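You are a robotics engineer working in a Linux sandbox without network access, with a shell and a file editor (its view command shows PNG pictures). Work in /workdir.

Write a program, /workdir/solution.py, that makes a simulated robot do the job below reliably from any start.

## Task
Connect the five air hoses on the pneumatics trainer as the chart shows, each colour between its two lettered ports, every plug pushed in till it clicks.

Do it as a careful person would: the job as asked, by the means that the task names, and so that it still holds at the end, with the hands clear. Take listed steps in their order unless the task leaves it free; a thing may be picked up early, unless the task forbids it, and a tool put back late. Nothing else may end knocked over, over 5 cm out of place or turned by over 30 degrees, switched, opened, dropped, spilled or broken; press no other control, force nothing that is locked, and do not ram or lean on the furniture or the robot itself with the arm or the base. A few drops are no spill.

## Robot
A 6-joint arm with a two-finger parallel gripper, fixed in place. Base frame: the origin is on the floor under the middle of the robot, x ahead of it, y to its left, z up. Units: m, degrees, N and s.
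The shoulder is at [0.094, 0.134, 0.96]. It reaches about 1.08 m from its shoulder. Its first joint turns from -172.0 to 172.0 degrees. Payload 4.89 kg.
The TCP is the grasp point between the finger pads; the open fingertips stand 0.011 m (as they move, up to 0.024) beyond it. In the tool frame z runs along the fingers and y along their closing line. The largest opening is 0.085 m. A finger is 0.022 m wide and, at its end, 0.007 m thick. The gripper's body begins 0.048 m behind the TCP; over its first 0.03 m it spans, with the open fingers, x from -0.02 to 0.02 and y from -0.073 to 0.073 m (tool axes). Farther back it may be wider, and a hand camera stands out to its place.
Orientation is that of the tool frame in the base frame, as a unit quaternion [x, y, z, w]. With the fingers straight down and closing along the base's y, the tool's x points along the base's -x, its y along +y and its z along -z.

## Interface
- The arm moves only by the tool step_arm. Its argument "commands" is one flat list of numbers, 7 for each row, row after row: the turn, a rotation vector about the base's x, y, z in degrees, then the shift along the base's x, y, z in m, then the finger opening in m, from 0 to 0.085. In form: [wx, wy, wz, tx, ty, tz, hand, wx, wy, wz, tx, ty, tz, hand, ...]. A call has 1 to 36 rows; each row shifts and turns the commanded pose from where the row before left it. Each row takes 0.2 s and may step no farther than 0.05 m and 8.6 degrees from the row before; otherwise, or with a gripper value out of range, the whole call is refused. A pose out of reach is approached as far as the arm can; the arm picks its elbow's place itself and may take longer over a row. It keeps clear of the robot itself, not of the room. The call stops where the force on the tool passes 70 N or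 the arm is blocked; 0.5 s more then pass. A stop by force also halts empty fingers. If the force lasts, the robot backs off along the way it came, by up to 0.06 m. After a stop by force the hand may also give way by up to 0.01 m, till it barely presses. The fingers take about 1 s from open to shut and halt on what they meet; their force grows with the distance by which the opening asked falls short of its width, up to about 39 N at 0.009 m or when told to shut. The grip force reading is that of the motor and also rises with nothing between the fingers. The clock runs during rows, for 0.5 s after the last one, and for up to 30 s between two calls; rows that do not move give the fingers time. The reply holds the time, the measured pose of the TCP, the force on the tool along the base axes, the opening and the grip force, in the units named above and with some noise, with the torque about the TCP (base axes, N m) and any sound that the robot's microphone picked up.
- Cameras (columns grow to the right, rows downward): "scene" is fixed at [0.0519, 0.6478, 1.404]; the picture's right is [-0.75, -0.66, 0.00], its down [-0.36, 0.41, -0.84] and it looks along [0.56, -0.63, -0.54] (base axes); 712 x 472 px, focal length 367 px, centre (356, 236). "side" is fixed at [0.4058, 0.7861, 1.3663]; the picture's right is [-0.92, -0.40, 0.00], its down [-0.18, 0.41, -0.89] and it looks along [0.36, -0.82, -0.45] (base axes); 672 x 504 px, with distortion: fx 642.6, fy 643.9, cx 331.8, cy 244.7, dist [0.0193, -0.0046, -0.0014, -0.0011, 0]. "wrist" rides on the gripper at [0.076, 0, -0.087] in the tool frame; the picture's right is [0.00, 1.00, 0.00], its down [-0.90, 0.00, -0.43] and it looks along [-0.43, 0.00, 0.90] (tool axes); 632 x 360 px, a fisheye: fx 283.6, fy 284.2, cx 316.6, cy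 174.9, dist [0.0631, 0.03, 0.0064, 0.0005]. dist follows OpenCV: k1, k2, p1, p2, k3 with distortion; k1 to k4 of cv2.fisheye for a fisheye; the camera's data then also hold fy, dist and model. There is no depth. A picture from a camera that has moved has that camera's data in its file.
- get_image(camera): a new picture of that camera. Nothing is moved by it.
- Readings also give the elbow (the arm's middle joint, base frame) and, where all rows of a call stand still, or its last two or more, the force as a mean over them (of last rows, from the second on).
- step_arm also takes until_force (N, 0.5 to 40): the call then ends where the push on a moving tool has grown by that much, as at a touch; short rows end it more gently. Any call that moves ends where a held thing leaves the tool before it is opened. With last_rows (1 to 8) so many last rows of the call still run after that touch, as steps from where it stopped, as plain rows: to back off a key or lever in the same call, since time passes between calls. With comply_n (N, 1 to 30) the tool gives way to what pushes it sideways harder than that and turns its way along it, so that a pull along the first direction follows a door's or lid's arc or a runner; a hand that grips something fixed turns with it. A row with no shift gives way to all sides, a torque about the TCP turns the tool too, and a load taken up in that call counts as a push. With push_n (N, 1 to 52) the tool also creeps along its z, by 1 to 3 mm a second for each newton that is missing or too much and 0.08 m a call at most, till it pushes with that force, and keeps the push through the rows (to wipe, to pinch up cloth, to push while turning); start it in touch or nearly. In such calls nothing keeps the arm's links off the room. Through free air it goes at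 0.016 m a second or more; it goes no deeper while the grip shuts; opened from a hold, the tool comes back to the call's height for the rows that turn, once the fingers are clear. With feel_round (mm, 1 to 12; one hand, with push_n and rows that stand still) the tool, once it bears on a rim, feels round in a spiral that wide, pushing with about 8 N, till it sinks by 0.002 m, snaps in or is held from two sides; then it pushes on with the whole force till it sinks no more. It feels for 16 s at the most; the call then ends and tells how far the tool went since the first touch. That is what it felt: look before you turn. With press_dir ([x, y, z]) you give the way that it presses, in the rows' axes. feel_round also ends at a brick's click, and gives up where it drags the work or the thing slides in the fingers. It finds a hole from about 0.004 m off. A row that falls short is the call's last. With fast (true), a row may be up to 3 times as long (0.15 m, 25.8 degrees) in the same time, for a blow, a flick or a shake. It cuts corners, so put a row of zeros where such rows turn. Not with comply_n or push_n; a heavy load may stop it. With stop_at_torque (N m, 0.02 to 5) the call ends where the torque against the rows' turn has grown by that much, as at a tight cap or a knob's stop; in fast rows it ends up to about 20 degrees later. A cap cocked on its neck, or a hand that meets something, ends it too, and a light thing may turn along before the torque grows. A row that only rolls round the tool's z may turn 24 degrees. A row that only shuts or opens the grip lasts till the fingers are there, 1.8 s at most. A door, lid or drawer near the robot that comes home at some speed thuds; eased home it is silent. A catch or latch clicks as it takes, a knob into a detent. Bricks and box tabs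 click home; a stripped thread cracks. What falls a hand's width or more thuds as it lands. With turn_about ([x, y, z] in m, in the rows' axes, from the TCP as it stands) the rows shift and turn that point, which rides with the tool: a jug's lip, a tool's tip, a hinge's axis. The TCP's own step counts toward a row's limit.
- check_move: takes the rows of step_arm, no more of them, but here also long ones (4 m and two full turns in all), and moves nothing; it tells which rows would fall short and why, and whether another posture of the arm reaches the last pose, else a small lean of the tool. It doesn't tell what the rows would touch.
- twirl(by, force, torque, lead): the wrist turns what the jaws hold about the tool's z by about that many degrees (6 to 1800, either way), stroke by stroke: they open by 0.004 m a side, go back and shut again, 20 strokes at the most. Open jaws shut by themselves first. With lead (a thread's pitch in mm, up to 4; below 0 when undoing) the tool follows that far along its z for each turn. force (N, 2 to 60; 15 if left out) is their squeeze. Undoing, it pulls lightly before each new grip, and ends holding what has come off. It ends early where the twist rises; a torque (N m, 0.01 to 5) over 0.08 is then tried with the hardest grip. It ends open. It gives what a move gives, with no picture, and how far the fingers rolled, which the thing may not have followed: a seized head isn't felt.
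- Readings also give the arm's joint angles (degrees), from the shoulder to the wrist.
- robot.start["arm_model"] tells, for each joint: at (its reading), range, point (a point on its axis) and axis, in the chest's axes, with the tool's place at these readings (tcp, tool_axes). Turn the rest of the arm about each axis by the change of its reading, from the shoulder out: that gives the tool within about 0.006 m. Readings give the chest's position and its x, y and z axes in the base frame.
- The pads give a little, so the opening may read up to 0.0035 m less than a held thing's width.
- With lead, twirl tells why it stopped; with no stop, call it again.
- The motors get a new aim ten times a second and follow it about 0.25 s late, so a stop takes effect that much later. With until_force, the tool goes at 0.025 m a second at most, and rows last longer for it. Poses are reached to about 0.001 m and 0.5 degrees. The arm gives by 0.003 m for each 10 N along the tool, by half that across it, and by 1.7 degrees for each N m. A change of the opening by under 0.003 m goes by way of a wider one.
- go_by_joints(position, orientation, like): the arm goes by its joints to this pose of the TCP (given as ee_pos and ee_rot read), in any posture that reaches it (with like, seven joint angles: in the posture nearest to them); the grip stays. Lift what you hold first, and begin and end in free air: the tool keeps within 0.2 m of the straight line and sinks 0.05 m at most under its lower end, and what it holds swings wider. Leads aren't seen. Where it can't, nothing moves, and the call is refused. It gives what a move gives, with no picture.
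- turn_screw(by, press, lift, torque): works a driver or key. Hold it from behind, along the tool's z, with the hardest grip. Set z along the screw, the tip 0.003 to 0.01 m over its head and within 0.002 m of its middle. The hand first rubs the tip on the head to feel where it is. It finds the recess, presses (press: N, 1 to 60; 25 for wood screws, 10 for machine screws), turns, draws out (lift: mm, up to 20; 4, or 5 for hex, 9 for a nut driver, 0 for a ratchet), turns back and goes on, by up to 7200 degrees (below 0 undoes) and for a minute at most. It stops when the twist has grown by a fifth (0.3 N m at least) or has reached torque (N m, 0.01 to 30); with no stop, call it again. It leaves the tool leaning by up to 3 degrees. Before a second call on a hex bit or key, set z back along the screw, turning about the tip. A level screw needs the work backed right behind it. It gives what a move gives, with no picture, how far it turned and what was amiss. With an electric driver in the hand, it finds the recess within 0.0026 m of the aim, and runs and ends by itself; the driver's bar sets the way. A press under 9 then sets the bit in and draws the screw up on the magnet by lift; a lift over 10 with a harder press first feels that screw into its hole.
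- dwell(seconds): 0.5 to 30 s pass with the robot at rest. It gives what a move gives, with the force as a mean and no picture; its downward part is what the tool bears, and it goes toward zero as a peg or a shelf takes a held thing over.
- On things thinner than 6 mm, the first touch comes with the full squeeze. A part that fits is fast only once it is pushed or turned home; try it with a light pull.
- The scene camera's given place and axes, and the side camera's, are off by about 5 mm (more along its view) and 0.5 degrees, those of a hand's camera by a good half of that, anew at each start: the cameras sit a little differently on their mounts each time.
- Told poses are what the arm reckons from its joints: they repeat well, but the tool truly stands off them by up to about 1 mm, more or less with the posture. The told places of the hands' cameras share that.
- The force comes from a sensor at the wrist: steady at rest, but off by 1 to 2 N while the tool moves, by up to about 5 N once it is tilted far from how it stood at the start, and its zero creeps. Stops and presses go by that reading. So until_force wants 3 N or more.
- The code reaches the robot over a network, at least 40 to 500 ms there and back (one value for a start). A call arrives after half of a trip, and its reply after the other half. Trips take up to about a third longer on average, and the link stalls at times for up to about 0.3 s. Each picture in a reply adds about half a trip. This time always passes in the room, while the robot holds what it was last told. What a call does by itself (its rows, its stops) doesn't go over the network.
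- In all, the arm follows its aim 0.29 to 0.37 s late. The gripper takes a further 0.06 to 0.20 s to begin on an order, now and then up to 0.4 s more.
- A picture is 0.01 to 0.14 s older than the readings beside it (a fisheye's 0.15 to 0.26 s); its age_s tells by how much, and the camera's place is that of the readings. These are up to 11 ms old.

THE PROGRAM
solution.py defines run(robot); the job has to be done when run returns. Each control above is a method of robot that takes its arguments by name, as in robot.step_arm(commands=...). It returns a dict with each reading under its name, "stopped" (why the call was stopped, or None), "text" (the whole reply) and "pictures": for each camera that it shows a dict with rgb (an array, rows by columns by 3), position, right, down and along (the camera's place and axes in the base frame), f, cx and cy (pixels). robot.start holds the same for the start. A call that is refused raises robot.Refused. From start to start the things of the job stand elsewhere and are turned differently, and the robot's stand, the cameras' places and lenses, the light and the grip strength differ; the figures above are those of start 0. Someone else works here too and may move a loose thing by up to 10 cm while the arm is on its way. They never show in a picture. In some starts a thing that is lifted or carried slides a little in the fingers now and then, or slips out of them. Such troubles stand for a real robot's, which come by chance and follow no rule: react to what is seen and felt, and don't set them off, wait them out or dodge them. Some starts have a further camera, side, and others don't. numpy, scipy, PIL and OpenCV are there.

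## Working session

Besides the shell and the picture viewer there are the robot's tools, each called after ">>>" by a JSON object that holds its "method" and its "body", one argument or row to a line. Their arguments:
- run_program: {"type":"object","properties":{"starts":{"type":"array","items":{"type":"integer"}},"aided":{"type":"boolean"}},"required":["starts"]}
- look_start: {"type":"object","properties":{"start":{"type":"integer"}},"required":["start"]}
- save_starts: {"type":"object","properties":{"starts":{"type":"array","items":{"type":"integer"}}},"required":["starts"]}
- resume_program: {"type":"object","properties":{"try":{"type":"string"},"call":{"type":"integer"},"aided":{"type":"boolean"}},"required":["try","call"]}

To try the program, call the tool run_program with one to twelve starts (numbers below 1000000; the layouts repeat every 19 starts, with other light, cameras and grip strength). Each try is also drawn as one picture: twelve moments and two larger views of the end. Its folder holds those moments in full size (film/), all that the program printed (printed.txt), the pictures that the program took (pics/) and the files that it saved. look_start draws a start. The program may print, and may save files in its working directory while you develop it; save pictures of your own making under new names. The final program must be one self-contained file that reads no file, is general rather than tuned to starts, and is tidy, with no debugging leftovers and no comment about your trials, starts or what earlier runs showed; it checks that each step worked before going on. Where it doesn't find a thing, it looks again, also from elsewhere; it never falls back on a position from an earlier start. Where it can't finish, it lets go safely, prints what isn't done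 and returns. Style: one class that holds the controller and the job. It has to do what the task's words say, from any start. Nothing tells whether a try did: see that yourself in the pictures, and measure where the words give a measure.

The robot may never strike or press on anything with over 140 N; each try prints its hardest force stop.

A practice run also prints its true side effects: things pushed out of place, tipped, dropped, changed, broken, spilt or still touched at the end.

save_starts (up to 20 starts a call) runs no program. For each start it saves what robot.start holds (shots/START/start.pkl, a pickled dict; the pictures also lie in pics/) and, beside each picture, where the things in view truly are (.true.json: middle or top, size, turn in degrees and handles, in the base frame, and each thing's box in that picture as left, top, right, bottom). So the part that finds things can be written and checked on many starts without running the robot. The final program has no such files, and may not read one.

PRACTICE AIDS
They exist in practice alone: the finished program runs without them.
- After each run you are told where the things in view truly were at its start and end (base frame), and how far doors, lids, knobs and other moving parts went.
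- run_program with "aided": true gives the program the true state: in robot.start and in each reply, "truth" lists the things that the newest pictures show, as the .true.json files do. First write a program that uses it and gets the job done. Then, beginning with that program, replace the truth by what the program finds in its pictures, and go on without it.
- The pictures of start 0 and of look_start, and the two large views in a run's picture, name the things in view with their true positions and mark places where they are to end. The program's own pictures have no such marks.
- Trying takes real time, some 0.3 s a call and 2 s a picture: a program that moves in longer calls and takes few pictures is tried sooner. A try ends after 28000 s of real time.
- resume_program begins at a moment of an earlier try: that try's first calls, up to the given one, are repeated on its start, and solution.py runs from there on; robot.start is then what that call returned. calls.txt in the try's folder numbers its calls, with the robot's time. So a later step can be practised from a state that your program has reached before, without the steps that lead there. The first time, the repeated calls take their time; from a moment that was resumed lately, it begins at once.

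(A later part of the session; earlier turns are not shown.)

```bash
cd /workdir && sed -n 1,420p dev/src/b_vision.py
```

```text
# -------------------------------------------------------------------- vision

def make_view(picture, mount):
    """A white-balanced picture with its colour masks and its camera."""
    rgb = cv2.GaussianBlur(picture["rgb"].astype(np.float32) / 255, (0, 0), 0.6)
    hsv = cv2.cvtColor(rgb, cv2.COLOR_RGB2HSV)
    grey = (hsv[..., 1] < 0.25) & (hsv[..., 2] > 0.35) & (hsv[..., 2] < 0.97)
    white = np.median(rgb[grey], axis=0) if grey.any() else np.full(3, 0.6, np.float32)
    rgb *= white.mean() / white
    hue, saturation, value = cv2.split(cv2.cvtColor(rgb, cv2.COLOR_RGB2HSV))
    hue = (hue + 60) % 360 - 60
    chroma = saturation * value
    coloured = (saturation > 0.17) & (chroma > 0.085)
    view = SimpleNamespace(picture=picture, size=np.array(rgb.shape[1::-1]), rgb=rgb,
                           mask={}, tint={})
    nearby = np.ones((7, 7), np.uint8)
    for colour, (low, high) in HUES.items():
        own = coloured & (hue >= low) & (hue < high)
        strongest = cv2.dilate(chroma * own, nearby)
        limit = np.where(saturation > 0.55, 0.35, 0.5) * strongest
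        view.mask[colour] = (own & (chroma > limit)).astype(np.float32)
        view.tint[colour] = chroma * ((strongest > 0) & (own | ~coloured))
    view.dark = np.clip((0.75 - value / white.mean()) / 0.3, 0, 1) * (sum(view.mask.values()) == 0)
    relief = cv2.morphologyEx(value, cv2.MORPH_GRADIENT, np.ones((3, 3), np.uint8))
    view.mask["other"] = ((relief > 0.1 * white.mean()) | (view.dark > 0.7)).astype(np.float32)
    view.focal = np.array([picture["f"], picture.get("fy", picture["f"])], float)
    view.centre = np.array([picture["cx"], picture["cy"]], float)
    view.lens = np.append(np.asarray(picture["dist"], float)[3::-1], 1.0)
    place_camera(view, mount)
    return view


def place_camera(view, mount):
    """Correct the told camera pose by mount: a turn and a shift in the camera's axes."""
    told = np.column_stack([view.picture[key] for key in ("right", "down", "along")])
    view.axes = told @ Rotation.from_rotvec(mount[:3]).as_matrix()
    view.origin = np.asarray(view.picture["position"], float) + told @ mount[3:]


def project(view, points):
    local = (points - view.origin) @ view.axes
    angle = np.minimum(np.arctan2(length(local[..., :2]), local[..., 2]), 1.5)
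    radius = angle * np.polyval(view.lens, angle ** 2)
    return view.centre + view.focal * unit(local[..., :2]) * radius[..., None]


def rays(view, pixels):
    flat = (np.asarray(pixels, float) - view.centre) / view.focal
    angles = np.linspace(0, 1.5, 600)
    angle = np.interp(length(flat), angles * np.polyval(view.lens, angles ** 2), angles)[..., None]
    return np.concatenate([unit(flat) * np.sin(angle), np.cos(angle)], axis=-1) @ view.axes.T


def sample(image, pixels):
    return ndimage.map_coordinates(image, [pixels[..., 1], pixels[..., 0]], order=1)


def in_sight(view, points):
    """Whether points are inside the picture and not behind the open fingers."""
    pixels = project(view, points)
    across, down = np.moveaxis((pixels - view.centre) / view.focal, -1, 0)
    across = np.abs(across)
    hidden = (down > 0.53) | ((down > 0.12) & (across > 0.3) & (across < 0.32 + 1.15 * down))
    return np.all((pixels > 4) & (pixels < view.size - 5), axis=-1) & ~hidden


def blobs(view, colour, fill=False):
    """Rays to the thick places of one colour, and their radii as angles."""
    mask = view.mask[colour] > 0
    if fill:
        mask = ndimage.binary_fill_holes(mask)
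    depth = cv2.distanceTransform(mask.astype(np.uint8), cv2.DIST_L2, 5)
    smooth = cv2.GaussianBlur(depth, (0, 0), 2.5)
    thickest = ndimage.maximum_filter(depth, 3)
    rows, columns = np.nonzero((smooth >= ndimage.maximum_filter(smooth, 7)) & (thickest > 2.5))
    return rays(view, np.column_stack([columns, rows])), thickest[rows, columns] / view.focal[0]


def spots(views, colour, smallest, largest, fill=False):
    """Points in space where two views agree on a blob of this colour and radius."""
    seen = [(view.origin,) + blobs(view, colour, fill) for view in views]
    found = []
    for (eye_a, rays_a, sizes_a), (eye_b, rays_b, sizes_b) in itertools.combinations(seen, 2):
        a, b, base = rays_a[:, None], rays_b[None], eye_b - eye_a
        cosine = dot(a, b)
        spread = np.maximum(1 - cosine ** 2, 1e-6)
        reach_a = (dot(base, a) - cosine * dot(base, b)) / spread
        reach_b = (cosine * dot(base, a) - dot(base, b)) / spread
        on_a, on_b = eye_a + reach_a * a, eye_b + reach_b * b
        radii = np.stack([reach_a[..., 0] * sizes_a[:, None], reach_b[..., 0] * sizes_b[None]])
        miss = length(on_a - on_b)
        good = (miss < 0.009) & (spread[..., 0] > 0.01)
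        good &= np.all((radii > smallest) & (radii < largest), axis=0)
        found += zip(miss[good], (on_a + on_b)[good] / 2)
    kept = []
    for _, point in sorted(found, key=lambda item: item[0]):
        if all(length(point - other) > 0.008 for other in kept):
            kept.append(point)
    return np.reshape(kept, (-1, 3))


def outline(view, centre, axis, radius, half_length, stations):
    """Points on a cylinder's outline as the view sees it, and their outward directions.

    Each point of the second half lies opposite its mate in the first.
    """
    sight = unit(centre - view.origin)
    side = unit(np.cross(axis, sight))
    along = np.cross(sight, side)
    deep = np.cross(side, axis) * (1 if np.cross(side, axis) @ along > 0 else -1)
    angles = np.radians([-55, -33, -11, 11, 33, 55])[:, None]
    end = half_length * axis + radius * (np.cos(angles) * deep + np.sin(angles) * side)
    shaft = np.asarray(stations)[:, None] * axis
    outward = np.vstack([unit(np.cos(angles) * along + np.sin(angles) * side * abs(axis @ sight)),
                         np.tile(side, (len(shaft), 1))])
    offsets = np.vstack([end, shaft + radius * side, -end, shaft - radius * side])
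    return centre + offsets, np.vstack([outward, -outward])


def find_edges(view, image, points, outward, span):
    """Where image falls off near each point: pixels, edge normals, and which are clear."""
    pixels = project(view, points)
    stride = project(view, points + outward * span) - pixels
    normals = unit(stride)
    steps = np.arange(-1, 1.001, 0.05) * (np.median(length(stride)) + 1.0)
    line = pixels[:, None] + normals[:, None] * steps[:, None]
    fall = sample(image, line - normals[:, None]) - sample(image, line + normals[:, None])
    peak, best = fall.max(axis=1), fall.argmax(axis=1)
    weight = np.clip(fall - 0.6 * peak[:, None], 0, None) * (np.abs(steps - steps[best, None]) < 2.5)
    shift = (weight @ steps) / np.maximum(weight.sum(axis=1), 1e-9)
    clear = (peak > 0.03) & (best > 0) & (best < len(steps) - 1)
    return pixels + normals * shift[:, None], normals, clear


def plug_likeness(view, colour, centres, axes):
    """How well plugs at these poses match a view; about 1 for a true one."""
    centres, axes = np.broadcast_arrays(centres, axes)
    sight = unit(centres - view.origin)
    side = unit(np.cross(axes, sight))
    beyond = np.cross(sight, side) * (PLUG_RADIUS * np.abs(dot(axes, sight)) + 0.002)

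    def share(image, stations, offsets, past_end=0.0):
        s, t = (np.array(list(itertools.product(stations, offsets))).T / 1000)[..., None]
        points = (centres[:, None] + s * axes[:, None] + t * side[:, None]
                  + past_end * np.sign(s) * beyond[:, None])
        return sample(image, project(view, points)).mean(axis=1)

    mask = view.mask[colour]
    return (0.75 * share(mask, (-11.5, -6, 0, 6, 11.5), (-5, 0, 5))
            - 0.5 * share(mask, (-12, -6, 0, 6, 12), (-9.5, 9.5))
            - 0.3 * share(mask, (-13, 13), (-4, 0, 4), past_end=1.0)
            + 0.25 * share(view.dark, (-16.5, -18.5, -20.5), (-1, 1))
            - 0.1 * share(view.dark, (16.5, 18.5, 20.5), (-1, 1))
            + 0.1 * share(mask, (-26, -29, -32), (0,)))


def plug_score(views, colour, centres, axes):
    return np.mean([plug_likeness(view, colour, centres, axes) for view in views], axis=0)


def search_plug(views, colour, centre):
    """The best matching plug pose near a point, with its score."""
    random = np.random.default_rng(0)
    axes = sphere_points(300)
    centres = np.tile(centre, (len(axes), 1))
    for spread in (1.0, 0.8, 0.6, 0.4, 0.25, 0.0):
        scores = plug_score(views, colour, centres, axes)
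        best = np.argsort(-scores)[:12]
        if spread == 0 or scores[best[0]] < 0.15:
            break
        shake = random.normal(size=(2, 240, 3)) * spread
        shake[:, :12] = 0
        centres = np.tile(centres[best], (20, 1)) + 0.003 * shake[0]
        axes = unit(np.tile(axes[best], (20, 1)) + 0.2 * shake[1])
    return centres[best[0]], axes[best[0]], scores[best[0]]


def fit_plug(views, colour, centre, axis, slack=0.01, swing=0.5):
    """Refine a plug's pose on its body's outline; slack and swing say how unsure it is."""
    sideways = np.linalg.svd(axis[None])[2][1:]
    stations = np.linspace(-0.01, 0.01, 7)

    def pose(change):
        return centre + change[:3], unit(axis + change[3:] @ sideways)

    def contour(view, change):
        return outline(view, *pose(change), PLUG_RADIUS, BODY_END, stations)

    def misfit(change, edges):
        misses = []
        for view, (pixels, normals, clear) in zip(views, edges):
            gaps = dot(project(view, contour(view, change)[0]) - pixels, normals).reshape(2, -1)
            misses.append((gaps[0] - gaps[1])[clear.reshape(2, -1).all(axis=0)])
        misses = np.concatenate(misses)
        misses = np.sign(misses) * np.sqrt(4 * np.log1p(misses ** 2 / 4))
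        return np.concatenate([misses, change[:3] / slack, change[3:] / swing])

    change = np.zeros(5)
    for span in (0.003, 0.002, 0.0015):
        edges = [find_edges(view, view.tint[colour], *contour(view, change), span) for view in views]
        change = least_squares(misfit, change, args=(edges,), x_scale=[1e-3] * 3 + [0.05] * 2,
                               max_nfev=8).x
    return pose(change)


def find_plugs(views, colour, allowed):
    """The plugs of one colour that the views show at allowed points, the surest first."""
    plugs = []
    for point in spots(views, colour, 0.0045, 0.017):
        seeing = [view for view in views if in_sight(view, point)]
        if len(seeing) < 2 or not allowed(point):
            continue
        if any(length(point - plug.centre) < 0.011 and plug.score > 0.8 for plug in plugs):
            continue
        centre, axis, score = search_plug(seeing, colour, point)
        if score > 0.62:
            centre, axis = fit_plug(seeing, colour, centre, axis)
            plugs.append(make_rod(colour, centre, axis, score))
    kept = []
    for plug in sorted(plugs, key=lambda plug: -plug.score):
        if allowed(plug.centre) and all(length(plug.centre - other.centre) > 0.012 for other in kept):
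            kept.append(plug)
    return kept[:2]


def trace_hose(views, plug):
    """Pieces of the hose behind a plug, as far as the views agree on its course."""
    images = [cv2.GaussianBlur(view.mask[plug.colour], (0, 0), 1.3) for view in views]
    directions, step = sphere_points(500), 0.007
    paths = plug.centre - np.outer((PLUG_END - step, PLUG_END), plug.axis)[None]
    scores, shown = np.zeros(1), np.ones((1, 2))
    for _ in range(11):
        straightness = unit(paths[:, -1] - paths[:, -2]) @ directions.T
        parent, choice = np.nonzero(straightness > 0.8)
        ends = paths[parent, -1] + step * directions[choice]
        seen = np.mean([sample(image, project(view, ends)) for view, image in zip(views, images)], axis=0)
        scores = scores[parent] + seen + 2 * straightness[parent, choice]
        best = np.argsort(-scores)[:60]
        paths = np.concatenate([paths[parent], ends[:, None]], axis=1)[best]
        scores, shown = scores[best], np.column_stack([shown[parent], seen])[best]
    path = paths[0]
    return [make_rod(plug.colour, path[k], unit(path[k - 1] - path[k + 1]), lead=PLUG_END + (k - 1) * step)
            for k in range(3, len(path) - 1, 2) if shown[0, k - 1:k + 2].mean() > 0.55]


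def ring_centres(pose, names):
    """The middles of the named ports' rings for a trainer pose (x, y, z, yaw)."""
    local = np.array([PORTS[name] + (PORT_HEIGHT - RING_HALF_HEIGHT,) for name in names])
    return pose[:3] + local @ turn(Z, pose[3]).T


def match_ports(points):
    """The trainer pose that puts most ports on these points, or None."""
    model = ring_centres(np.zeros(4), PORTS)
    best, best_score = None, 3.5
    for first, second in itertools.combinations(points, 2):
        span = second - first
        for a, b in itertools.permutations(model, 2):
            if length(b - a) < 0.15 or abs(length(b - a) - length(span)) > 0.008 or abs(span[2]) > 0.015:
                continue
            yaw = wrap(bearing(span) - bearing(b - a))
            pose = np.append((first + second) / 2 - turn(Z, yaw) @ (a + b) / 2, yaw)
            gaps = length(ring_centres(pose, PORTS)[:, None] - points).min(axis=1)
            score = np.clip(1 - (gaps / 0.012) ** 2, 0, None).sum()
            if score > best_score:
                best, best_score = pose, score
    return best


def ring_pixel(view, centre):
    """Where the view shows the port ring expected at centre, or None."""
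    if not in_sight(view, centre):
        return None
    reach = length(centre - view.origin)
    for span in (0.006, 0.003, 0.002):
        points, outward = outline(view, centre, Z, RING_RADIUS, RING_HALF_HEIGHT, (-0.001, 0, 0.001))
        pixels, normals, clear = find_edges(view, view.tint["blue"], points, outward, span)
        if clear.sum() < 14:
            return None
        gaps = dot(pixels - project(view, points), normals)[clear, 0]
        terms = np.column_stack([normals[clear], np.ones(clear.sum())])
        change = np.linalg.lstsq(terms, gaps, rcond=None)[0]
        pixel = project(view, centre) + change[:2]
        centre = view.origin + reach * rays(view, pixel)
    round_enough = np.std(gaps - terms @ change) < 0.6 and abs(change[2]) < 1.5
    return pixel if round_enough and in_sight(view, points).all() else None


def seated_pixel(view, colour, centre):
    """Where the view shows the upright plug expected at centre, or None."""
    if not in_sight(view, centre):
        return None
    centre, axis = fit_plug([view], colour, centre, -Z, slack=0.005, swing=0.03)
    return project(view, centre) if plug_score([view], colour, centre[None], axis[None])[0] > 0.7 else None


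def fit_trainer(views, pose, mount, calibrate, filled=()):
    """Refine the trainer's pose on its rings and seated plugs, and with calibrate the camera's mount too.

    Returns the pose, the mount and how many sightings agree with them.
    """
    names = [name for name in PORTS if name in PLAIN_RINGS or name in filled]

    def landmarks(values):
        return ring_centres(values[:4], names) + np.outer([name in filled for name in names], SEAT * Z)

    doubt = np.array([0.006] * 3 + [0.004] * 3) * (5.0 if calibrate else 1e-3)

    def misfit(values, sightings):
        for view in views:
            place_camera(view, values[4:])
        centres = landmarks(values)
        gaps = [project(view, centres[ring]) - pixel for view, ring, pixel in sightings]
        return np.concatenate(gaps + [(values[4:] - mount) / doubt])

    values, agreeing = np.concatenate([pose, mount]), 0
    for _ in range(3):
        sightings = [(view, ring, seated_pixel(view, filled[name], centre) if name in filled else ring_pixel(view, centre))
                     for view in views for ring, (name, centre) in enumerate(zip(names, landmarks(values)))]
        sightings = [sighting for sighting in sightings if sighting[2] is not None]
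        if len(sightings) < 4:
            return pose, mount, 0
        values = least_squares(misfit, values, args=(sightings,), loss="soft_l1", f_scale=0.5,
                               x_scale=[1e-3] * 3 + [0.3] + [1e-3] * 6).x
        agreeing = np.sum(length(misfit(values, sightings)[:-6].reshape(-1, 2)) < 1.5)
    return values[:4], values[4:], agreeing


def read_dots(dots):
    """The chart's circuit from (colour, point) dots in the trainer's frame, or None.

    Returns the two ports of each colour, and each port's dot.
    """
    points = np.reshape([point for _, point in dots], (-1, 3))
    on_sheet = np.zeros(len(points), bool)
    for a, b, c in itertools.combinations(points, 3):
        normal = np.cross(b - a, c - a)
        if length(normal) > 0.008 and abs(unit(normal)[0]) > 0.6:
            near = np.abs((points - a) @ unit(normal)) < 0.01
            on_sheet = near if near.sum() > on_sheet.sum() else on_sheet
    dots, named = list(itertools.compress(dots, on_sheet)), {}
    for names in (FRONT_ROW, BACK_ROW):
        rows = [[item for item in dots if abs(item[1][2] - point[2]) < 0.008] for _, point in dots]
        row = max(rows, key=len, default=[])
        if len(row) != len(names):
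            return None
        named.update(zip(names, sorted(row, key=lambda item: -item[1][1])))
        dots = [item for item in dots if item[1][2] > row[0][1][2] + 0.05]
    circuit = {colour: [name for name in named if named[name][0] == colour] for colour in HUES}
    if any(len(ports) != 2 for ports in circuit.values()):
        return None
    return circuit, {name: point for name, (_, point) in named.items()}


def plug_marks(view, colour, centre, axis):
    """Where along this line a held plug's hose ends and its body begins and ends, or None."""
    stations = np.arange(-0.045, 0.035, 0.0001)
    side = unit(np.cross(axis, centre - view.origin))
    strip = project(view, centre + stations[:, None] * axis + np.linspace(-1e-3, 1e-3, 5)[:, None, None] * side)
    mix = np.cos(np.radians(np.mean(HUES[colour]) - np.array([0, 120, 240])))
    profile = sample(view.rgb @ mix, strip).mean(axis=0)
    slope = ndimage.gaussian_filter1d(profile, 4, order=1)
    pattern = ((-PLUG_END, -1), (-BODY_END, 1), (BODY_END, -1))
    shifts = np.arange(-0.013, 0.013, 0.0002)
    strengths = [np.interp(station + shifts, stations, ndimage.maximum_filter1d(sign * slope, 21))
                 for station, sign in pattern]
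    match = np.cbrt(np.prod(np.clip(strengths, 0, None), axis=0))
    if match.max() < 0.001:
        return None
    marks = []
    for station, sign in pattern:
        rise = sign * slope * (np.abs(stations - station - shifts[match.argmax()]) < 0.003)
        weight = np.clip(rise - 0.6 * rise.max(), 0, None) * (np.abs(stations - stations[rise.argmax()]) < 0.0015)
        marks.append(stations @ weight / weight.sum())
    return np.array(marks)
```

```bash
cd /workdir && cat dev/src/c_arm.py && sed -n 1,400p dev/src/d_job.py
```

```text
# ------------------------------------------------------------ arm and obstacles

def measure_arm(start):
    """The arm's link lengths and joint ranges, from the model that the robot gives."""
    model = start["arm_model"]
    point, axis = np.array(model["point"]), np.array(model["axis"])
    to_tool = np.array(model["tcp"]) - point[5]
    return SimpleNamespace(
        base=np.array(start["chest position"]) + point[0],
        upper=length(np.cross(point[3] - point[1], axis[1])),
        fore=length(np.cross(point[4] - point[3], axis[1])),
        offset=(point[5] - point[0]) @ axis[1],
        wrist=abs(to_tool @ axis[5]), tool=to_tool @ axis[6], ranges=np.array(model["range"]))


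def arm_spheres(arm, position, axes):
    """Spheres (x, y, z, radius) round the wrist and forearm, or None out of easy reach."""
    hub = position - arm.tool * axes[:, 2] - arm.base
    swing = bearing(hub) - np.degrees(np.arcsin(min(arm.offset / length(hub[:2]), 1.0)))
    ahead, left = heading(swing), heading(swing + 90)
    link = unit(np.cross(left, axes[:, 2]))
    knuckle = hub + arm.wrist * link
    end = knuckle - arm.offset * left
    reach = length(end)
    if not 0.19 < reach < arm.upper + arm.fore - 0.008 or abs(left @ axes[:, 2]) > 0.92:
        return None
    slope = np.arctan2(end[2], end @ ahead) + np.arccos(
        (arm.upper ** 2 + reach ** 2 - arm.fore ** 2) / (2 * arm.upper * reach))
    elbow = arm.upper * (np.cos(slope) * ahead + np.sin(slope) * Z)
    roll = np.degrees(np.arctan2(np.cross(link, axes[:, 0]) @ axes[:, 2], link @ axes[:, 0]))
    if abs(roll) > arm.ranges[-1, 1] - 10:
        return None
    centres = np.vstack([np.linspace(hub + 0.09 * axes[:, 2], hub - 0.03 * axes[:, 2], 5),
                         np.linspace(hub, knuckle + 0.03 * link, 5),
                         np.linspace(knuckle, end - 0.03 * left, 6), np.linspace(end, elbow, 10)])
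    return np.column_stack([centres + arm.base, np.where(np.arange(len(centres)) < 2, 0.047, 0.06)])


def hand_spheres(opening):
    """Spheres (x, y, z, radius) that cover the hand and its camera, in the tool frame."""
    def block(xs, ys, zs, radius, spacing):
        ticks = [np.linspace(a, b, int(np.ceil(abs(b - a) / spacing)) + 1) for a, b in (xs, ys, zs)]
        return [point + (radius,) for point in itertools.product(*ticks)]

    gap = opening / 2
    finger = np.array(
        block((-0.011, 0.011), (gap, gap + 0.007), (-0.012, FINGERTIP), 0.0, 0.008)
        + block((-0.009, 0.009), (gap + 0.012,) * 2, (-0.012, 0.011), 0.003, 0.009)
        + block((-0.016, 0.016), (gap + 0.003, gap + 0.03), (-0.04, -0.02), 0.005, 0.011)
        + block((-0.018, 0.018), (0.005, max(0.056, gap + 0.03)), (-0.09, -0.045), 0.006, 0.012))
    angles = np.linspace(0, 2 * np.pi, 18, endpoint=False)
    body = [(0.036 * np.cos(a), 0.036 * np.sin(a), z, 0.007)
            for a in angles for z in np.linspace(-0.15, -0.095, 5)]
    connector = block((-0.054, -0.04), (-0.014, 0.014), (-0.12, -0.085), 0.006, 0.014)
    camera = block((0.083, 0.083), (-0.005, 0.005), (-0.1, -0.1), 0.023, 0.01)
    stalk = np.linspace((0.04, 0, -0.127, 0.011), (0.07, 0, -0.108, 0.011), 4)
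    return np.vstack([finger, finger * [1, -1, 1, 1], body, connector, camera, stalk])


def make_box(origin, axes, xs, ys, zs):
    limits = np.array([xs, ys, zs], float)
    return origin + axes @ limits.mean(axis=1), axes, np.ptp(limits, axis=1) / 2


def plug_box(plug):
    return make_box(plug.centre, np.column_stack([plug.axis, *np.linalg.svd(plug.axis[None])[2][1:]]),
                    (-0.019, 0.017), (-PLUG_RADIUS, PLUG_RADIUS), (-PLUG_RADIUS, PLUG_RADIUS))


def box_distance(box, points):
    centre, axes, half = box
    beyond = np.abs((points - centre) @ axes) - half
    return length(np.maximum(beyond, 0)) + np.minimum(beyond.max(axis=-1), 0)


def blend(start, end, fractions):
    """Tool poses between two, with the roll never passing through the wrist's far side."""
    def split(position, axes):
        hinge = np.cross(-Z, axes[:, 2])
        tilt = unit(hinge) * np.arctan2(length(hinge), -axes[2, 2])
        neutral = bearing(position) - 10
        return np.append(tilt, neutral + wrap(bearing(-Rotation.from_rotvec(-tilt).apply(axes[:, 0])) - neutral))

    first, last = split(*start), split(*end)
    poses = []
    for fraction in fractions:
        mixed = first + fraction * (last - first)
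        poses.append((start[0] + fraction * (end[0] - start[0]),
                      Rotation.from_rotvec(mixed[:3]).as_matrix() @ hand_axes(mixed[3], 0)))
    return poses


def pose_steps(poses):
    """Turn (degrees) and shift from each pose to the next, as step_arm takes them."""
    return np.array([np.concatenate([Rotation.from_matrix(b[1] @ a[1].T).as_rotvec(degrees=True),
                                     b[0] - a[0]]) for a, b in zip(poses, poses[1:])])


def step_count(start, end, stride, degrees):
    steps = pose_steps(blend(start, end, np.linspace(0, 1, 7)))
    return int(6 * max(length(steps[:, :3]).max() / degrees, length(steps[0, 3:]) / stride)) + 1


def grip_pose(centre, axis, slant, facing=1, roll=0.0, setback=GRIP_SETBACK, bite=BITE):
    """The tool pose that pinches a rod with the lower corners of the pads.

    The hand leans back over the rod's tail by slant and sideways by roll; the
    corners reach bite beyond its axis.  The pads sit behind its middle, so that
    they stay clear of the port when a plug is home.  The camera is on the tip's
    side, or with a facing of -1 on the tail's.
    """
    above = turn(axis, roll) @ unit(Z - 0.05 * X * abs(axis[2]) - axis * axis[2])
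    above = unit(above - axis * (above @ axis))
    cos, sin = np.cos(np.radians(slant)), np.sin(np.radians(slant))
    x, z = cos * axis + sin * above, sin * axis - cos * above
    steepness = max(abs(sin / cos), 1e-6)
    along_tip = min(bite / steepness, 2 * FINGER_HALF_WIDTH * cos)
    way = 1.0 if slant >= 0 else -1.0
    corner = centre - bite * above - axis * (setback + way * (along_tip - bite * steepness) / 2)
    return corner + way * FINGER_HALF_WIDTH * x - FINGERTIP * z, np.column_stack([x, np.cross(z, x), z]) * (facing, facing, 1)


def camera_side(rod):
    """The facing of a grip that keeps the wrist's roll in range."""
    return 1 if abs(wrap(bearing(rod.axis) - bearing(rod.centre) + 10)) > 40 else -1


def raised(pose, height):
    return pose[0] + height * Z, pose[1]


# ----------------------------------------------------------------------- job

HANG = 0.31          # how far the free plug of a lifted hose hangs under a level held one
SPAN = 0.29          # how far apart the plugs of a parked hose lie
TETHER = 0.205       # how far apart the plugs are when a hose is drawn out but not pulled
CRUISE = 0.24        # height over the table at which the fingers clear connected hoses
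HOVER = 0.012        # height over the ports at which a plug's tip waits
SKIM = 0.002         # height over a port at which a plug's tip comes in
PUSH = 18            # N
TEST_PULL = 2.5      # N
STIFFNESS = 3200     # N/m with which the arm pushes down
# Ways to come to a port: from which side, from how far, how far past it, and the search's width in mm.
APPROACHES = ((0, 0.055, 0.0, 4), (50, 0.04, 0.03, 5), (180, 0.025, 0.04, 6), (-50, 0.04, 0.03, 7))
CELL = 0.002
OUT_OF_REACH = -1.0
ATTEMPTS = 20
ORDER = ("green", "blue", "orange", "yellow", "red")


class HoseJob:
    """Controls the arm and connects the hoses.  A step that fails raises RuntimeError."""

    def __init__(self, robot):
        self.robot = robot
        self.arm = measure_arm(robot.start)
        self.clicks = 0
        self.in_doubt = False
        self.note(robot.start)
        self.opening = WIDE_OPEN
        self.hands = {}
        self.mount = np.zeros(6)
        self.trainer = None
        self.table = None
        self.chart = []
        self.circuit = {}
        self.filled = {}
        self.whereabouts = {colour: [] for colour in HUES}
        self.laid = {}
        self.attempts = dict.fromkeys(HUES, 0)
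        self.clearings = dict.fromkeys(HUES, 0)
        self.rests = {colour: [] for colour in HUES}
        self.unmapped = {-1, 1}
        self.missed = []
        self.shunned = []
        self.sighted = []
        self.views = []
        self.held = None

    # ---- moving

    def note(self, reply):
        self.reply = reply
        self.clicks += any(sound in str(reply.get("heard")) for sound in ("snap", "click"))
        self.in_doubt |= "pop" in str(reply.get("heard"))
        self.pose = np.array(reply["ee_pos"], float), Rotation.from_quat(reply["ee_rot"]).as_matrix()

    def send(self, steps, **options):
        """Run the steps; returns why they were stopped, if they were."""
        rows = np.column_stack([steps, np.full(len(steps), self.opening)])
        for first in range(0, len(rows), 36):
            self.note(self.robot.step_arm(commands=rows[first:first + 36].ravel().tolist(), **options))
            if self.held and self.reply["width"] < 0.5 * self.held.width:
                self.held = None
                raise RuntimeError("it slipped out of the fingers")
            if self.reply["stopped"]:
                break
        return self.reply["stopped"]

    def move(self, *poses, stride=0.04, rest=2):
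        """Go straight through the poses, easing in and out."""
        stops = [self.pose, *poses]
        if self.chart and self.collides(stops):
            raise RuntimeError("something is in the arm's way")
        counts = [step_count(a, b, stride, 7.5) for a, b in zip(stops, stops[1:])]
        bounds = np.concatenate([[0], np.cumsum(counts)])
        progress = np.cumsum(np.convolve(np.ones(bounds[-1]), np.ones(5 if self.held else 1)))
        track = [self.pose]
        for done in progress * bounds[-1] / progress[-1]:
            leg = min(np.searchsorted(bounds, done) - 1, len(counts) - 1)
            track += blend(stops[leg], stops[leg + 1], [(done - bounds[leg]) / counts[leg]])
        guard = {"until_force": 6} if self.held and self.held.may_snag else {}
        stopped = self.send(np.vstack([pose_steps(track), np.zeros((rest, 6))]), **guard)
        if stopped or length(self.pose[0] - poses[-1][0]) > 0.01:
            raise RuntimeError(f"the arm did not get there: {stopped}")

    def creep(self, shift, force, stride=0.001):
        """Shift the tool until it meets this force; tells whether it did."""
        count = int(length(shift) / stride) + 1
        return bool(self.send(np.tile(np.append(np.zeros(3), shift / count), (count, 1)),
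                              until_force=force))

    def nudge(self, shift):
        self.send([np.append(np.zeros(3), shift), np.zeros(6)])

    def set_fingers(self, opening):
        self.opening = opening
        self.send(np.zeros((2, 6)))

    def travel(self, pose, stride=0.04):
        """Go to a pose through free air, if need be by way of higher ones."""
        def over(stop, height):
            top = np.append(stop[0][:2], max(stop[0][2], self.table + height))
            return [(top, stop[1]), (top, self.carry_axes(top)), (top - 0.08 * X, self.carry_axes(top))]

        routes = [[pose]]
        for height in (0.12, CRUISE + 0.02, CRUISE + 0.12):
            ups, downs = over(self.pose, height), over(pose, height)
            routes += [[stop, pose] for stop in downs + ups]
            routes += [[up, down, pose] for up in ups for down in downs]
        for mind_hoses in (True, False):
            for route in routes if mind_hoses else routes[::-1]:
                if self.route_is_free([self.pose] + route, mind_hoses):
                    return self.move(*route, stride=stride)
        raise RuntimeError("no free way for the arm")

    def carry_axes(self, position):
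        return hand_axes(0.7 * bearing(position - self.arm.base), 25)

    # ---- the room as the planner knows it

    def on_trainer(self, x, y, z=0.0):
        return self.trainer[:3] + turn(Z, self.trainer[3]) @ (x, y, z)

    def from_trainer(self, points):
        return (points - self.trainer[:3]) @ turn(Z, self.trainer[3])

    def side_of(self, point):
        return 1 if self.from_trainer(point)[1] > 0 else -1

    def mouth(self, port):
        return self.on_trainer(*PORTS[port], PORT_HEIGHT)

    def obstacles(self):
        parts = [((-0.111, 0.111), (-0.211, 0.211), (-0.02, 0.015)),    # board
                 ((-0.062, -0.028), (-0.178, 0.021), (0, 0.044)),       # main valve
                 ((-0.062, -0.028), (0.057, 0.188), (0, 0.044)),        # start valve
                 ((-0.063, -0.027), (0.06, 0.096), (0, 0.059)),         # its button, with room to spare
                 ((0.041, 0.079), (0.042, 0.19), (0, 0.044)),           # air supply
                 ((0.044, 0.076), (0.05, 0.082), (0, 0.059)),           # its gauge
                 ((0.042, 0.078), (-0.195, 0.023), (0, 0.044))]         # cylinder
        parts += [((x - 0.009, x + 0.009), (y - 0.009, y + 0.009),
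                   (0, PORT_HEIGHT + (0.045 if name in self.filled else 0.0)))
                  for name, (x, y) in PORTS.items()]
        axes = turn(Z, self.trainer[3])
        return [make_box(self.trainer[:3], axes, *part) for part in parts] + self.chart

    def body_spheres(self, pose, opening):
        links = arm_spheres(self.arm, *pose)
        if links is None:
            return None
        if opening not in self.hands:
            self.hands[opening] = hand_spheres(opening or 2 * PLUG_RADIUS)
        hand = self.hands[opening]
        return np.vstack([np.column_stack([pose[0] + hand[:, :3] @ pose[1].T, hand[:, 3]]), links])

    def clearance(self, pose, opening, extra=()):
        """The room between the robot and all hard things; below zero where it cannot be."""
        spheres = self.body_spheres(pose, opening)
        if spheres is None:
            return OUT_OF_REACH
        points = spheres[:, :3]
        height = points[:, 2] - self.table
        gaps = [height + 0.001, np.maximum(self.on_map(self.bulk, points), height - 0.055)]
        gaps += [box_distance(box, points) for box in [*self.obstacles(), *extra]]
        return np.min(np.min(gaps, axis=0) - spheres[:, 3])

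    def hose_space(self):
        """Boxes round the room that connected hoses may take up."""
        sides = [PORTS[port][1] for port in self.filled]
        return [make_box(self.trainer[:3], turn(Z, self.trainer[3]), (-0.13, 0.13),
                         (min(sides) - 0.07, max(sides) + 0.07), (0, CRUISE - 0.05))] if sides else []

    def gaps_along(self, route, extra=()):
        return (self.clearance(pose, self.opening, extra) for start, end in zip(route, route[1:])
                for pose in blend(start, end, np.linspace(0, 1, step_count(start, end, 0.02, 8) + 1)))

    def collides(self, route):
        gaps = [gap for gap in self.gaps_along(route) if gap > OUT_OF_REACH]
        return bool(gaps) and min(gaps) < min(gaps[0], gaps[-1], 0) - 0.002

    def route_is_free(self, route, mind_hoses=False):
        """Whether the way stays within reach and comes no closer to anything than its ends are."""
        def keeps_off(extra):
            gaps = itertools.dropwhile(lambda gap: gap == OUT_OF_REACH, self.gaps_along(route, extra))
            least = min(0.011, next(gaps, OUT_OF_REACH), self.clearance(route[-1], self.opening, extra))
            return least > OUT_OF_REACH and all(gap > least - 0.001 for gap in gaps)

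        return keeps_off([]) and not (mind_hoses and self.filled and not keeps_off(self.hose_space()))

    def start_map(self):
        """A grid over the table round the trainer that tells where each colour lies."""
        self.corner = self.trainer[:2] - (0.26, 0.9)
        self.cells = self.corner + CELL * np.moveaxis(np.indices((340, 900)), 0, -1)
        self.litter = {name: np.full(self.cells.shape[:2], name == "other") for name in [*HUES, "other"]}
        self.bulk = np.ones(self.cells.shape[:2])

    def update_map(self, views):
        floor = np.dstack([self.cells, np.full(self.cells.shape[:2], self.table)])
        seen = np.array([in_sight(view, floor) & (length(floor - view.origin) < 0.5) for view in views])
        fresh = seen.sum(axis=0) >= 2
        unseen = ~seen[:, fresh]
        layers = [[project(view, floor[fresh] + height * Z) for view in views]
                  for height in (0.0, 0.003, 0.006, 0.01, 0.014, 0.018, 0.024)]
        for name, grid in self.litter.items():
            hits = [[sample(view.mask[name], pixels) > 0.2 for view, pixels in zip(views, layer)]
                    for layer in layers]
            grid[fresh] = (np.array(hits) | unseen).all(axis=1).any(axis=0)
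        beside = np.abs(self.from_trainer(floor)[..., 1]) > 0.26
        large = np.zeros_like(beside)
        for colour in HUES:
            patches, _ = ndimage.label(ndimage.binary_opening(self.litter[colour] & beside, iterations=3))
            large |= (patches > 0) & (np.bincount(patches.ravel())[patches] * CELL ** 2 > 0.003)
        self.bulk = self.distances(ndimage.binary_fill_holes(large)) - 0.01

    def distances(self, grid):
        return CELL * np.minimum(cv2.distanceTransform((~grid).astype(np.uint8), cv2.DIST_L2, 5), 500)

    def litter_distances(self, names):
        return self.distances(np.any([self.litter[name] for name in names], axis=0))

    def on_map(self, grid, points):
        index = np.moveaxis((np.atleast_2d(points)[..., :2] - self.corner) / CELL, -1, 0)
        return ndimage.map_coordinates(grid, index, order=1, mode="nearest")

    # ---- looking

    def look(self):
        return make_view(self.robot.get_image(camera="wrist")["pictures"]["wrist"], self.mount)

    def look_from(self, eye, target, yaw=None):
        """A picture of target, with the camera as near to eye as is safe."""
        self.opening = WIDE_OPEN
        inward = -unit((eye - self.arm.base) * (1, 1, 0))
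        yaw = 0.5 * bearing(-inward) if yaw is None else yaw
        offsets = sorted(itertools.product(np.arange(0, 0.3, 0.025), np.arange(0, 0.2, 0.03)), key=sum)
        for back, up in offsets:
            place = eye + back * inward + up * Z
            sight = target - place
            lean = np.degrees(np.arctan2(sight @ heading(yaw), -sight[2]))
            for below_middle in (15, 3):
                axes = hand_axes(yaw, np.clip(lean - below_middle, -20, 50))
                pose = place - axes @ CAMERA_IN_HAND, axes
                if self.clearance(pose, WIDE_OPEN, self.hose_space()) > 0.015:
                    self.travel(pose)
                    return self.look()
        raise RuntimeError("no place to look from")

    def find_trainer(self):
        """Look over the table from well above until the pattern of the ports shows."""
        views = []
        self.move((np.append(self.pose[0][:2], max(self.pose[0][2], self.arm.base[2] + 0.24)), self.pose[1]))
        for x, y in ((0.55, 0.1), (0.57, -0.08), (0.66, 0.02), (0.6, 0.28), (0.6, -0.26), (0.42, 0.0)):
            self.move((self.arm.base + (x, y, 0.24), hand_axes(0, 12)))
            views.append(self.look())
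            pose = match_ports(spots(views[-3:], "blue", 0.004, 0.011, fill=True))
            if pose is not None:
                pose, _, agreeing = fit_trainer(views[-3:], pose, self.mount, calibrate=True)
                if agreeing >= 9:
                    self.trainer, self.table = pose, pose[2]
                    return views[-3:]
        raise RuntimeError("the trainer was not found")

    def read_chart(self):
        """Read which ports each colour joins, and note where the chart stands."""
        axes = turn(Z, self.trainer[3])
        self.chart = [make_box(self.trainer[:3], axes, (0.1, 0.45), (-0.3, 0.3), (0, 0.29))]
        views = []
        for x, y, z in ((-0.12, -0.06, 0.36), (-0.12, 0.08, 0.36), (-0.1, -0.04, 0.29), (-0.08, 0.1, 0.33),
                        (-0.08, -0.1, 0.38), (-0.2, 0.03, 0.3)):
            views.append(self.look_from(self.on_trainer(x, y, z), self.on_trainer(0.25, 0, 0.17), self.trainer[3]))
            dots = [(colour, point) for colour in HUES
                    for point in self.from_trainer(spots(views[-2:], colour, 0.0055, 0.012))
                    if 0.1 < point[0] < 0.42 and abs(point[1]) < 0.3 and 0.085 < point[2] < 0.25]
            reading = read_dots(dots)
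            if reading:
                break
        else:
            raise RuntimeError("the chart could not be read")
        self.circuit, dots = reading
        rise = np.mean([dots[name] for name in BACK_ROW], 0) - np.mean([dots[name] for name in FRONT_ROW], 0)
        skew = bearing(dots["E"] - dots["K"] + dots["A"] - dots["D"]) - 90
        lean = np.arctan2(rise @ heading(skew), rise[2])
        middle = (dots["E"] + dots["K"]) / 2 - 0.007 * Y
        foot = self.on_trainer(*(middle - middle[2] * (Z + np.tan(lean) * heading(skew))))
        axes = axes @ turn(Z, skew)
        self.chart = [make_box(foot, axes @ turn(Y, np.degrees(lean)), (-0.011, 0.025), (-0.222, 0.222), (0, 0.33)),
                      make_box(foot, axes, (0.1, 0.22), (-0.2, 0.2), (0, 0.17))]
        return views

    def survey(self):
        """Find the trainer and the chart, and calibrate the camera on the ports."""
        views = self.find_trainer()
        self.start_map()
        views += self.read_chart()
        for eye, yaw in (((-0.03, 0.13, 0.28), -75), ((-0.18, 0.08, 0.17), 0), ((-0.18, -0.08, 0.17), 0),
                         ((-0.04, 0.0, 0.25), 0), ((-0.03, -0.13, 0.28), 75)):
            views.append(self.look_from(self.on_trainer(*eye), self.on_trainer(-0.02, 0, PORT_HEIGHT), yaw))
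        self.trainer, self.mount, agreeing = fit_trainer(views, self.trainer, self.mount, calibrate=True)
        if agreeing < 25:
            raise RuntimeError("the ports were not seen well enough")
        self.table = self.trainer[2]

    def inspect(self):
        """See afresh where the trainer stands and which plugs are in their ports."""
        views = []
        for eye in ((-0.2, -0.1, 0.24), (-0.2, 0.1, 0.24), (-0.12, 0.0, 0.3), (-0.16, 0.2, 0.32), (-0.16, -0.2, 0.32)):
            views.append(self.look_from(self.on_trainer(*eye), self.on_trainer(0.03, 0, PORT_HEIGHT), self.trainer[3]))
            if len(views) < 3:
                continue
            points = np.vstack([spots(views, "blue", 0.004, 0.011, fill=True)]
                               + [spots(views, colour, 0.0045, 0.017) - SEAT * Z for colour in set(self.filled.values())])
            pose = match_ports(points[np.abs(points[:, 2] - self.table - PORT_HEIGHT) < 0.009])
            pose = self.trainer if pose is None else np.array([*pose[:2], self.table, pose[3]])
            pose, _, agreeing = fit_trainer(views, pose, self.mount, calibrate=False, filled=self.filled)
            self.log("inspect", pose - self.trainer, agreeing)
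            if agreeing >= 11:
                break
        else:
            raise RuntimeError("the trainer was not found again")
        if length(ring_centres(pose, PORTS) - ring_centres(self.trainer, PORTS)).max() > 0.0015:
            self.trainer = np.array([*pose[:2], self.table, pose[3]])
        for port, colour in list(self.filled.items()):
            seat = self.mouth(port) + BODY_END * Z
            scores = [plug_score([view], colour, seat[None], -Z[None])[0] for view in views if in_sight(view, seat)]
            self.log("seat", port, np.round(scores, 2))
            if scores and np.median(scores) < 0.3:
                print(f"the {colour} plug has come out of port {port}")
                del self.filled[port]
        self.in_doubt = False

    def confirm_trainer(self, views):
        """Make sure that these views show blue where the ports are thought to be."""
        rings = ring_centres(self.trainer, PORTS)
        shown = []
        for view in views:
            near = rings + RING_RADIUS * unit((view.origin - rings) * (1, 1, 0))
            blue = cv2.dilate(view.mask["blue"], np.ones((5, 5), np.uint8))
            shown += list(sample(blue, project(view, near))[in_sight(view, near) & (length(near - view.origin) < 0.35)] > 0.5)
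        if len(shown) >= 4 and np.mean(shown) < 0.7: self.log("confirm", np.mean(shown), len(shown))
        if len(shown) >= 4 and np.mean(shown) < 0.35:
            self.in_doubt = True
            raise RuntimeError("the trainer is not where it was")

    def is_loose_place(self, point):
        """Whether a plug seen here can be a loose one: not on the chart, in a block or in a port."""
        x, y, z = self.from_trainer(point)
        if not (-0.3 < x < 0.3 and abs(y) < 0.9 and -0.002 < z < 0.16):
            return False
        if any(length(point - self.mouth(port) - BODY_END * Z) < 0.012 for port in self.filled):
            return False
        return min(box_distance(box, point) for box in self.obstacles()) > 0.002

    def scan(self, target, across, height=0.23):
        """Look at a place from both sides and note the loose plugs there."""
        across = unit(across * (1, 1, 0))
        middle = np.append(target[:2], self.table + height) - 0.03 * X
        eyes = sorted((middle + 0.1 * across, middle - 0.1 * across), key=lambda eye: length(eye - self.pose[0]))
        self.take_in([self.look_from(eye, target) for eye in eyes])

    def scan_sides(self):
        """Map the table on those sides of the trainer where something may have changed."""
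        for side in sorted(self.unmapped, key=lambda side: side != self.side_of(self.pose[0])):
            self.take_in([self.look_from(self.on_trainer(x, side * y, 0.3), self.on_trainer(x + 0.03, side * y))
                          for x, y in ((-0.13, 0.3), (-0.13, 0.55), (0.03, 0.55), (0.03, 0.33))])
            self.unmapped.remove(side)

    def scan_further(self, target):
        """Add a view from a third side to the last scan."""
        first, second = (view.origin for view in self.views[:2])
        middle, aside = (first + second) / 2, unit(np.cross(second - first, Z))
        eye = middle - 0.13 * aside * np.sign(aside @ (middle - self.arm.base))
        self.take_in(self.views + [self.look_from(eye, target)])

    def take_in(self, views):
        self.views = views
        self.update_map(views)
        self.sighted = []
        for colour in filter(self.open_ports, HUES):
            plugs = find_plugs(views, colour, self.is_loose_place)
            self.sighted += plugs
            earlier = [old for old in self.whereabouts[colour]
                       if all(length(old.centre - plug.centre) > 0.03 for plug in plugs if plug.score > 0.75)]
            likely = ([plug for plug in plugs if plug.score > 0.9] + earlier
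                      + [plug for plug in plugs if 0.75 < plug.score <= 0.9])
            self.whereabouts[colour] = likely[:len(self.open_ports(colour))]

    def awkwardness(self, plug):
        """0 for a plug that the hand can take straight to a port, more for one that is hard to get at."""
        misses = sum(length(grip.rod.centre - plug.centre) < 0.01 + grip.rod.lead for grip in self.missed)
        misses += 3 * sum(length(other.centre - plug.centre) < 0.02 for other in self.shunned)
        plug = self.settled(plug)
        if self.grip_options(plug, (45,)):
            return misses
        if self.grip_options(plug, (30,)):
            return misses + 1
        return misses + (2 if self.grip_options(plug, (0,), camera_side(plug)) else 4)

    def locate(self, colour):
        """The handiest loose plugs of a hose: sought where they were last known, then all over."""
        places = [self.on_trainer(x, y) for x in (-0.03, -0.15) for y in (0.34, -0.34, 0.12, -0.12, 0.56, -0.56, 0.75)]
```

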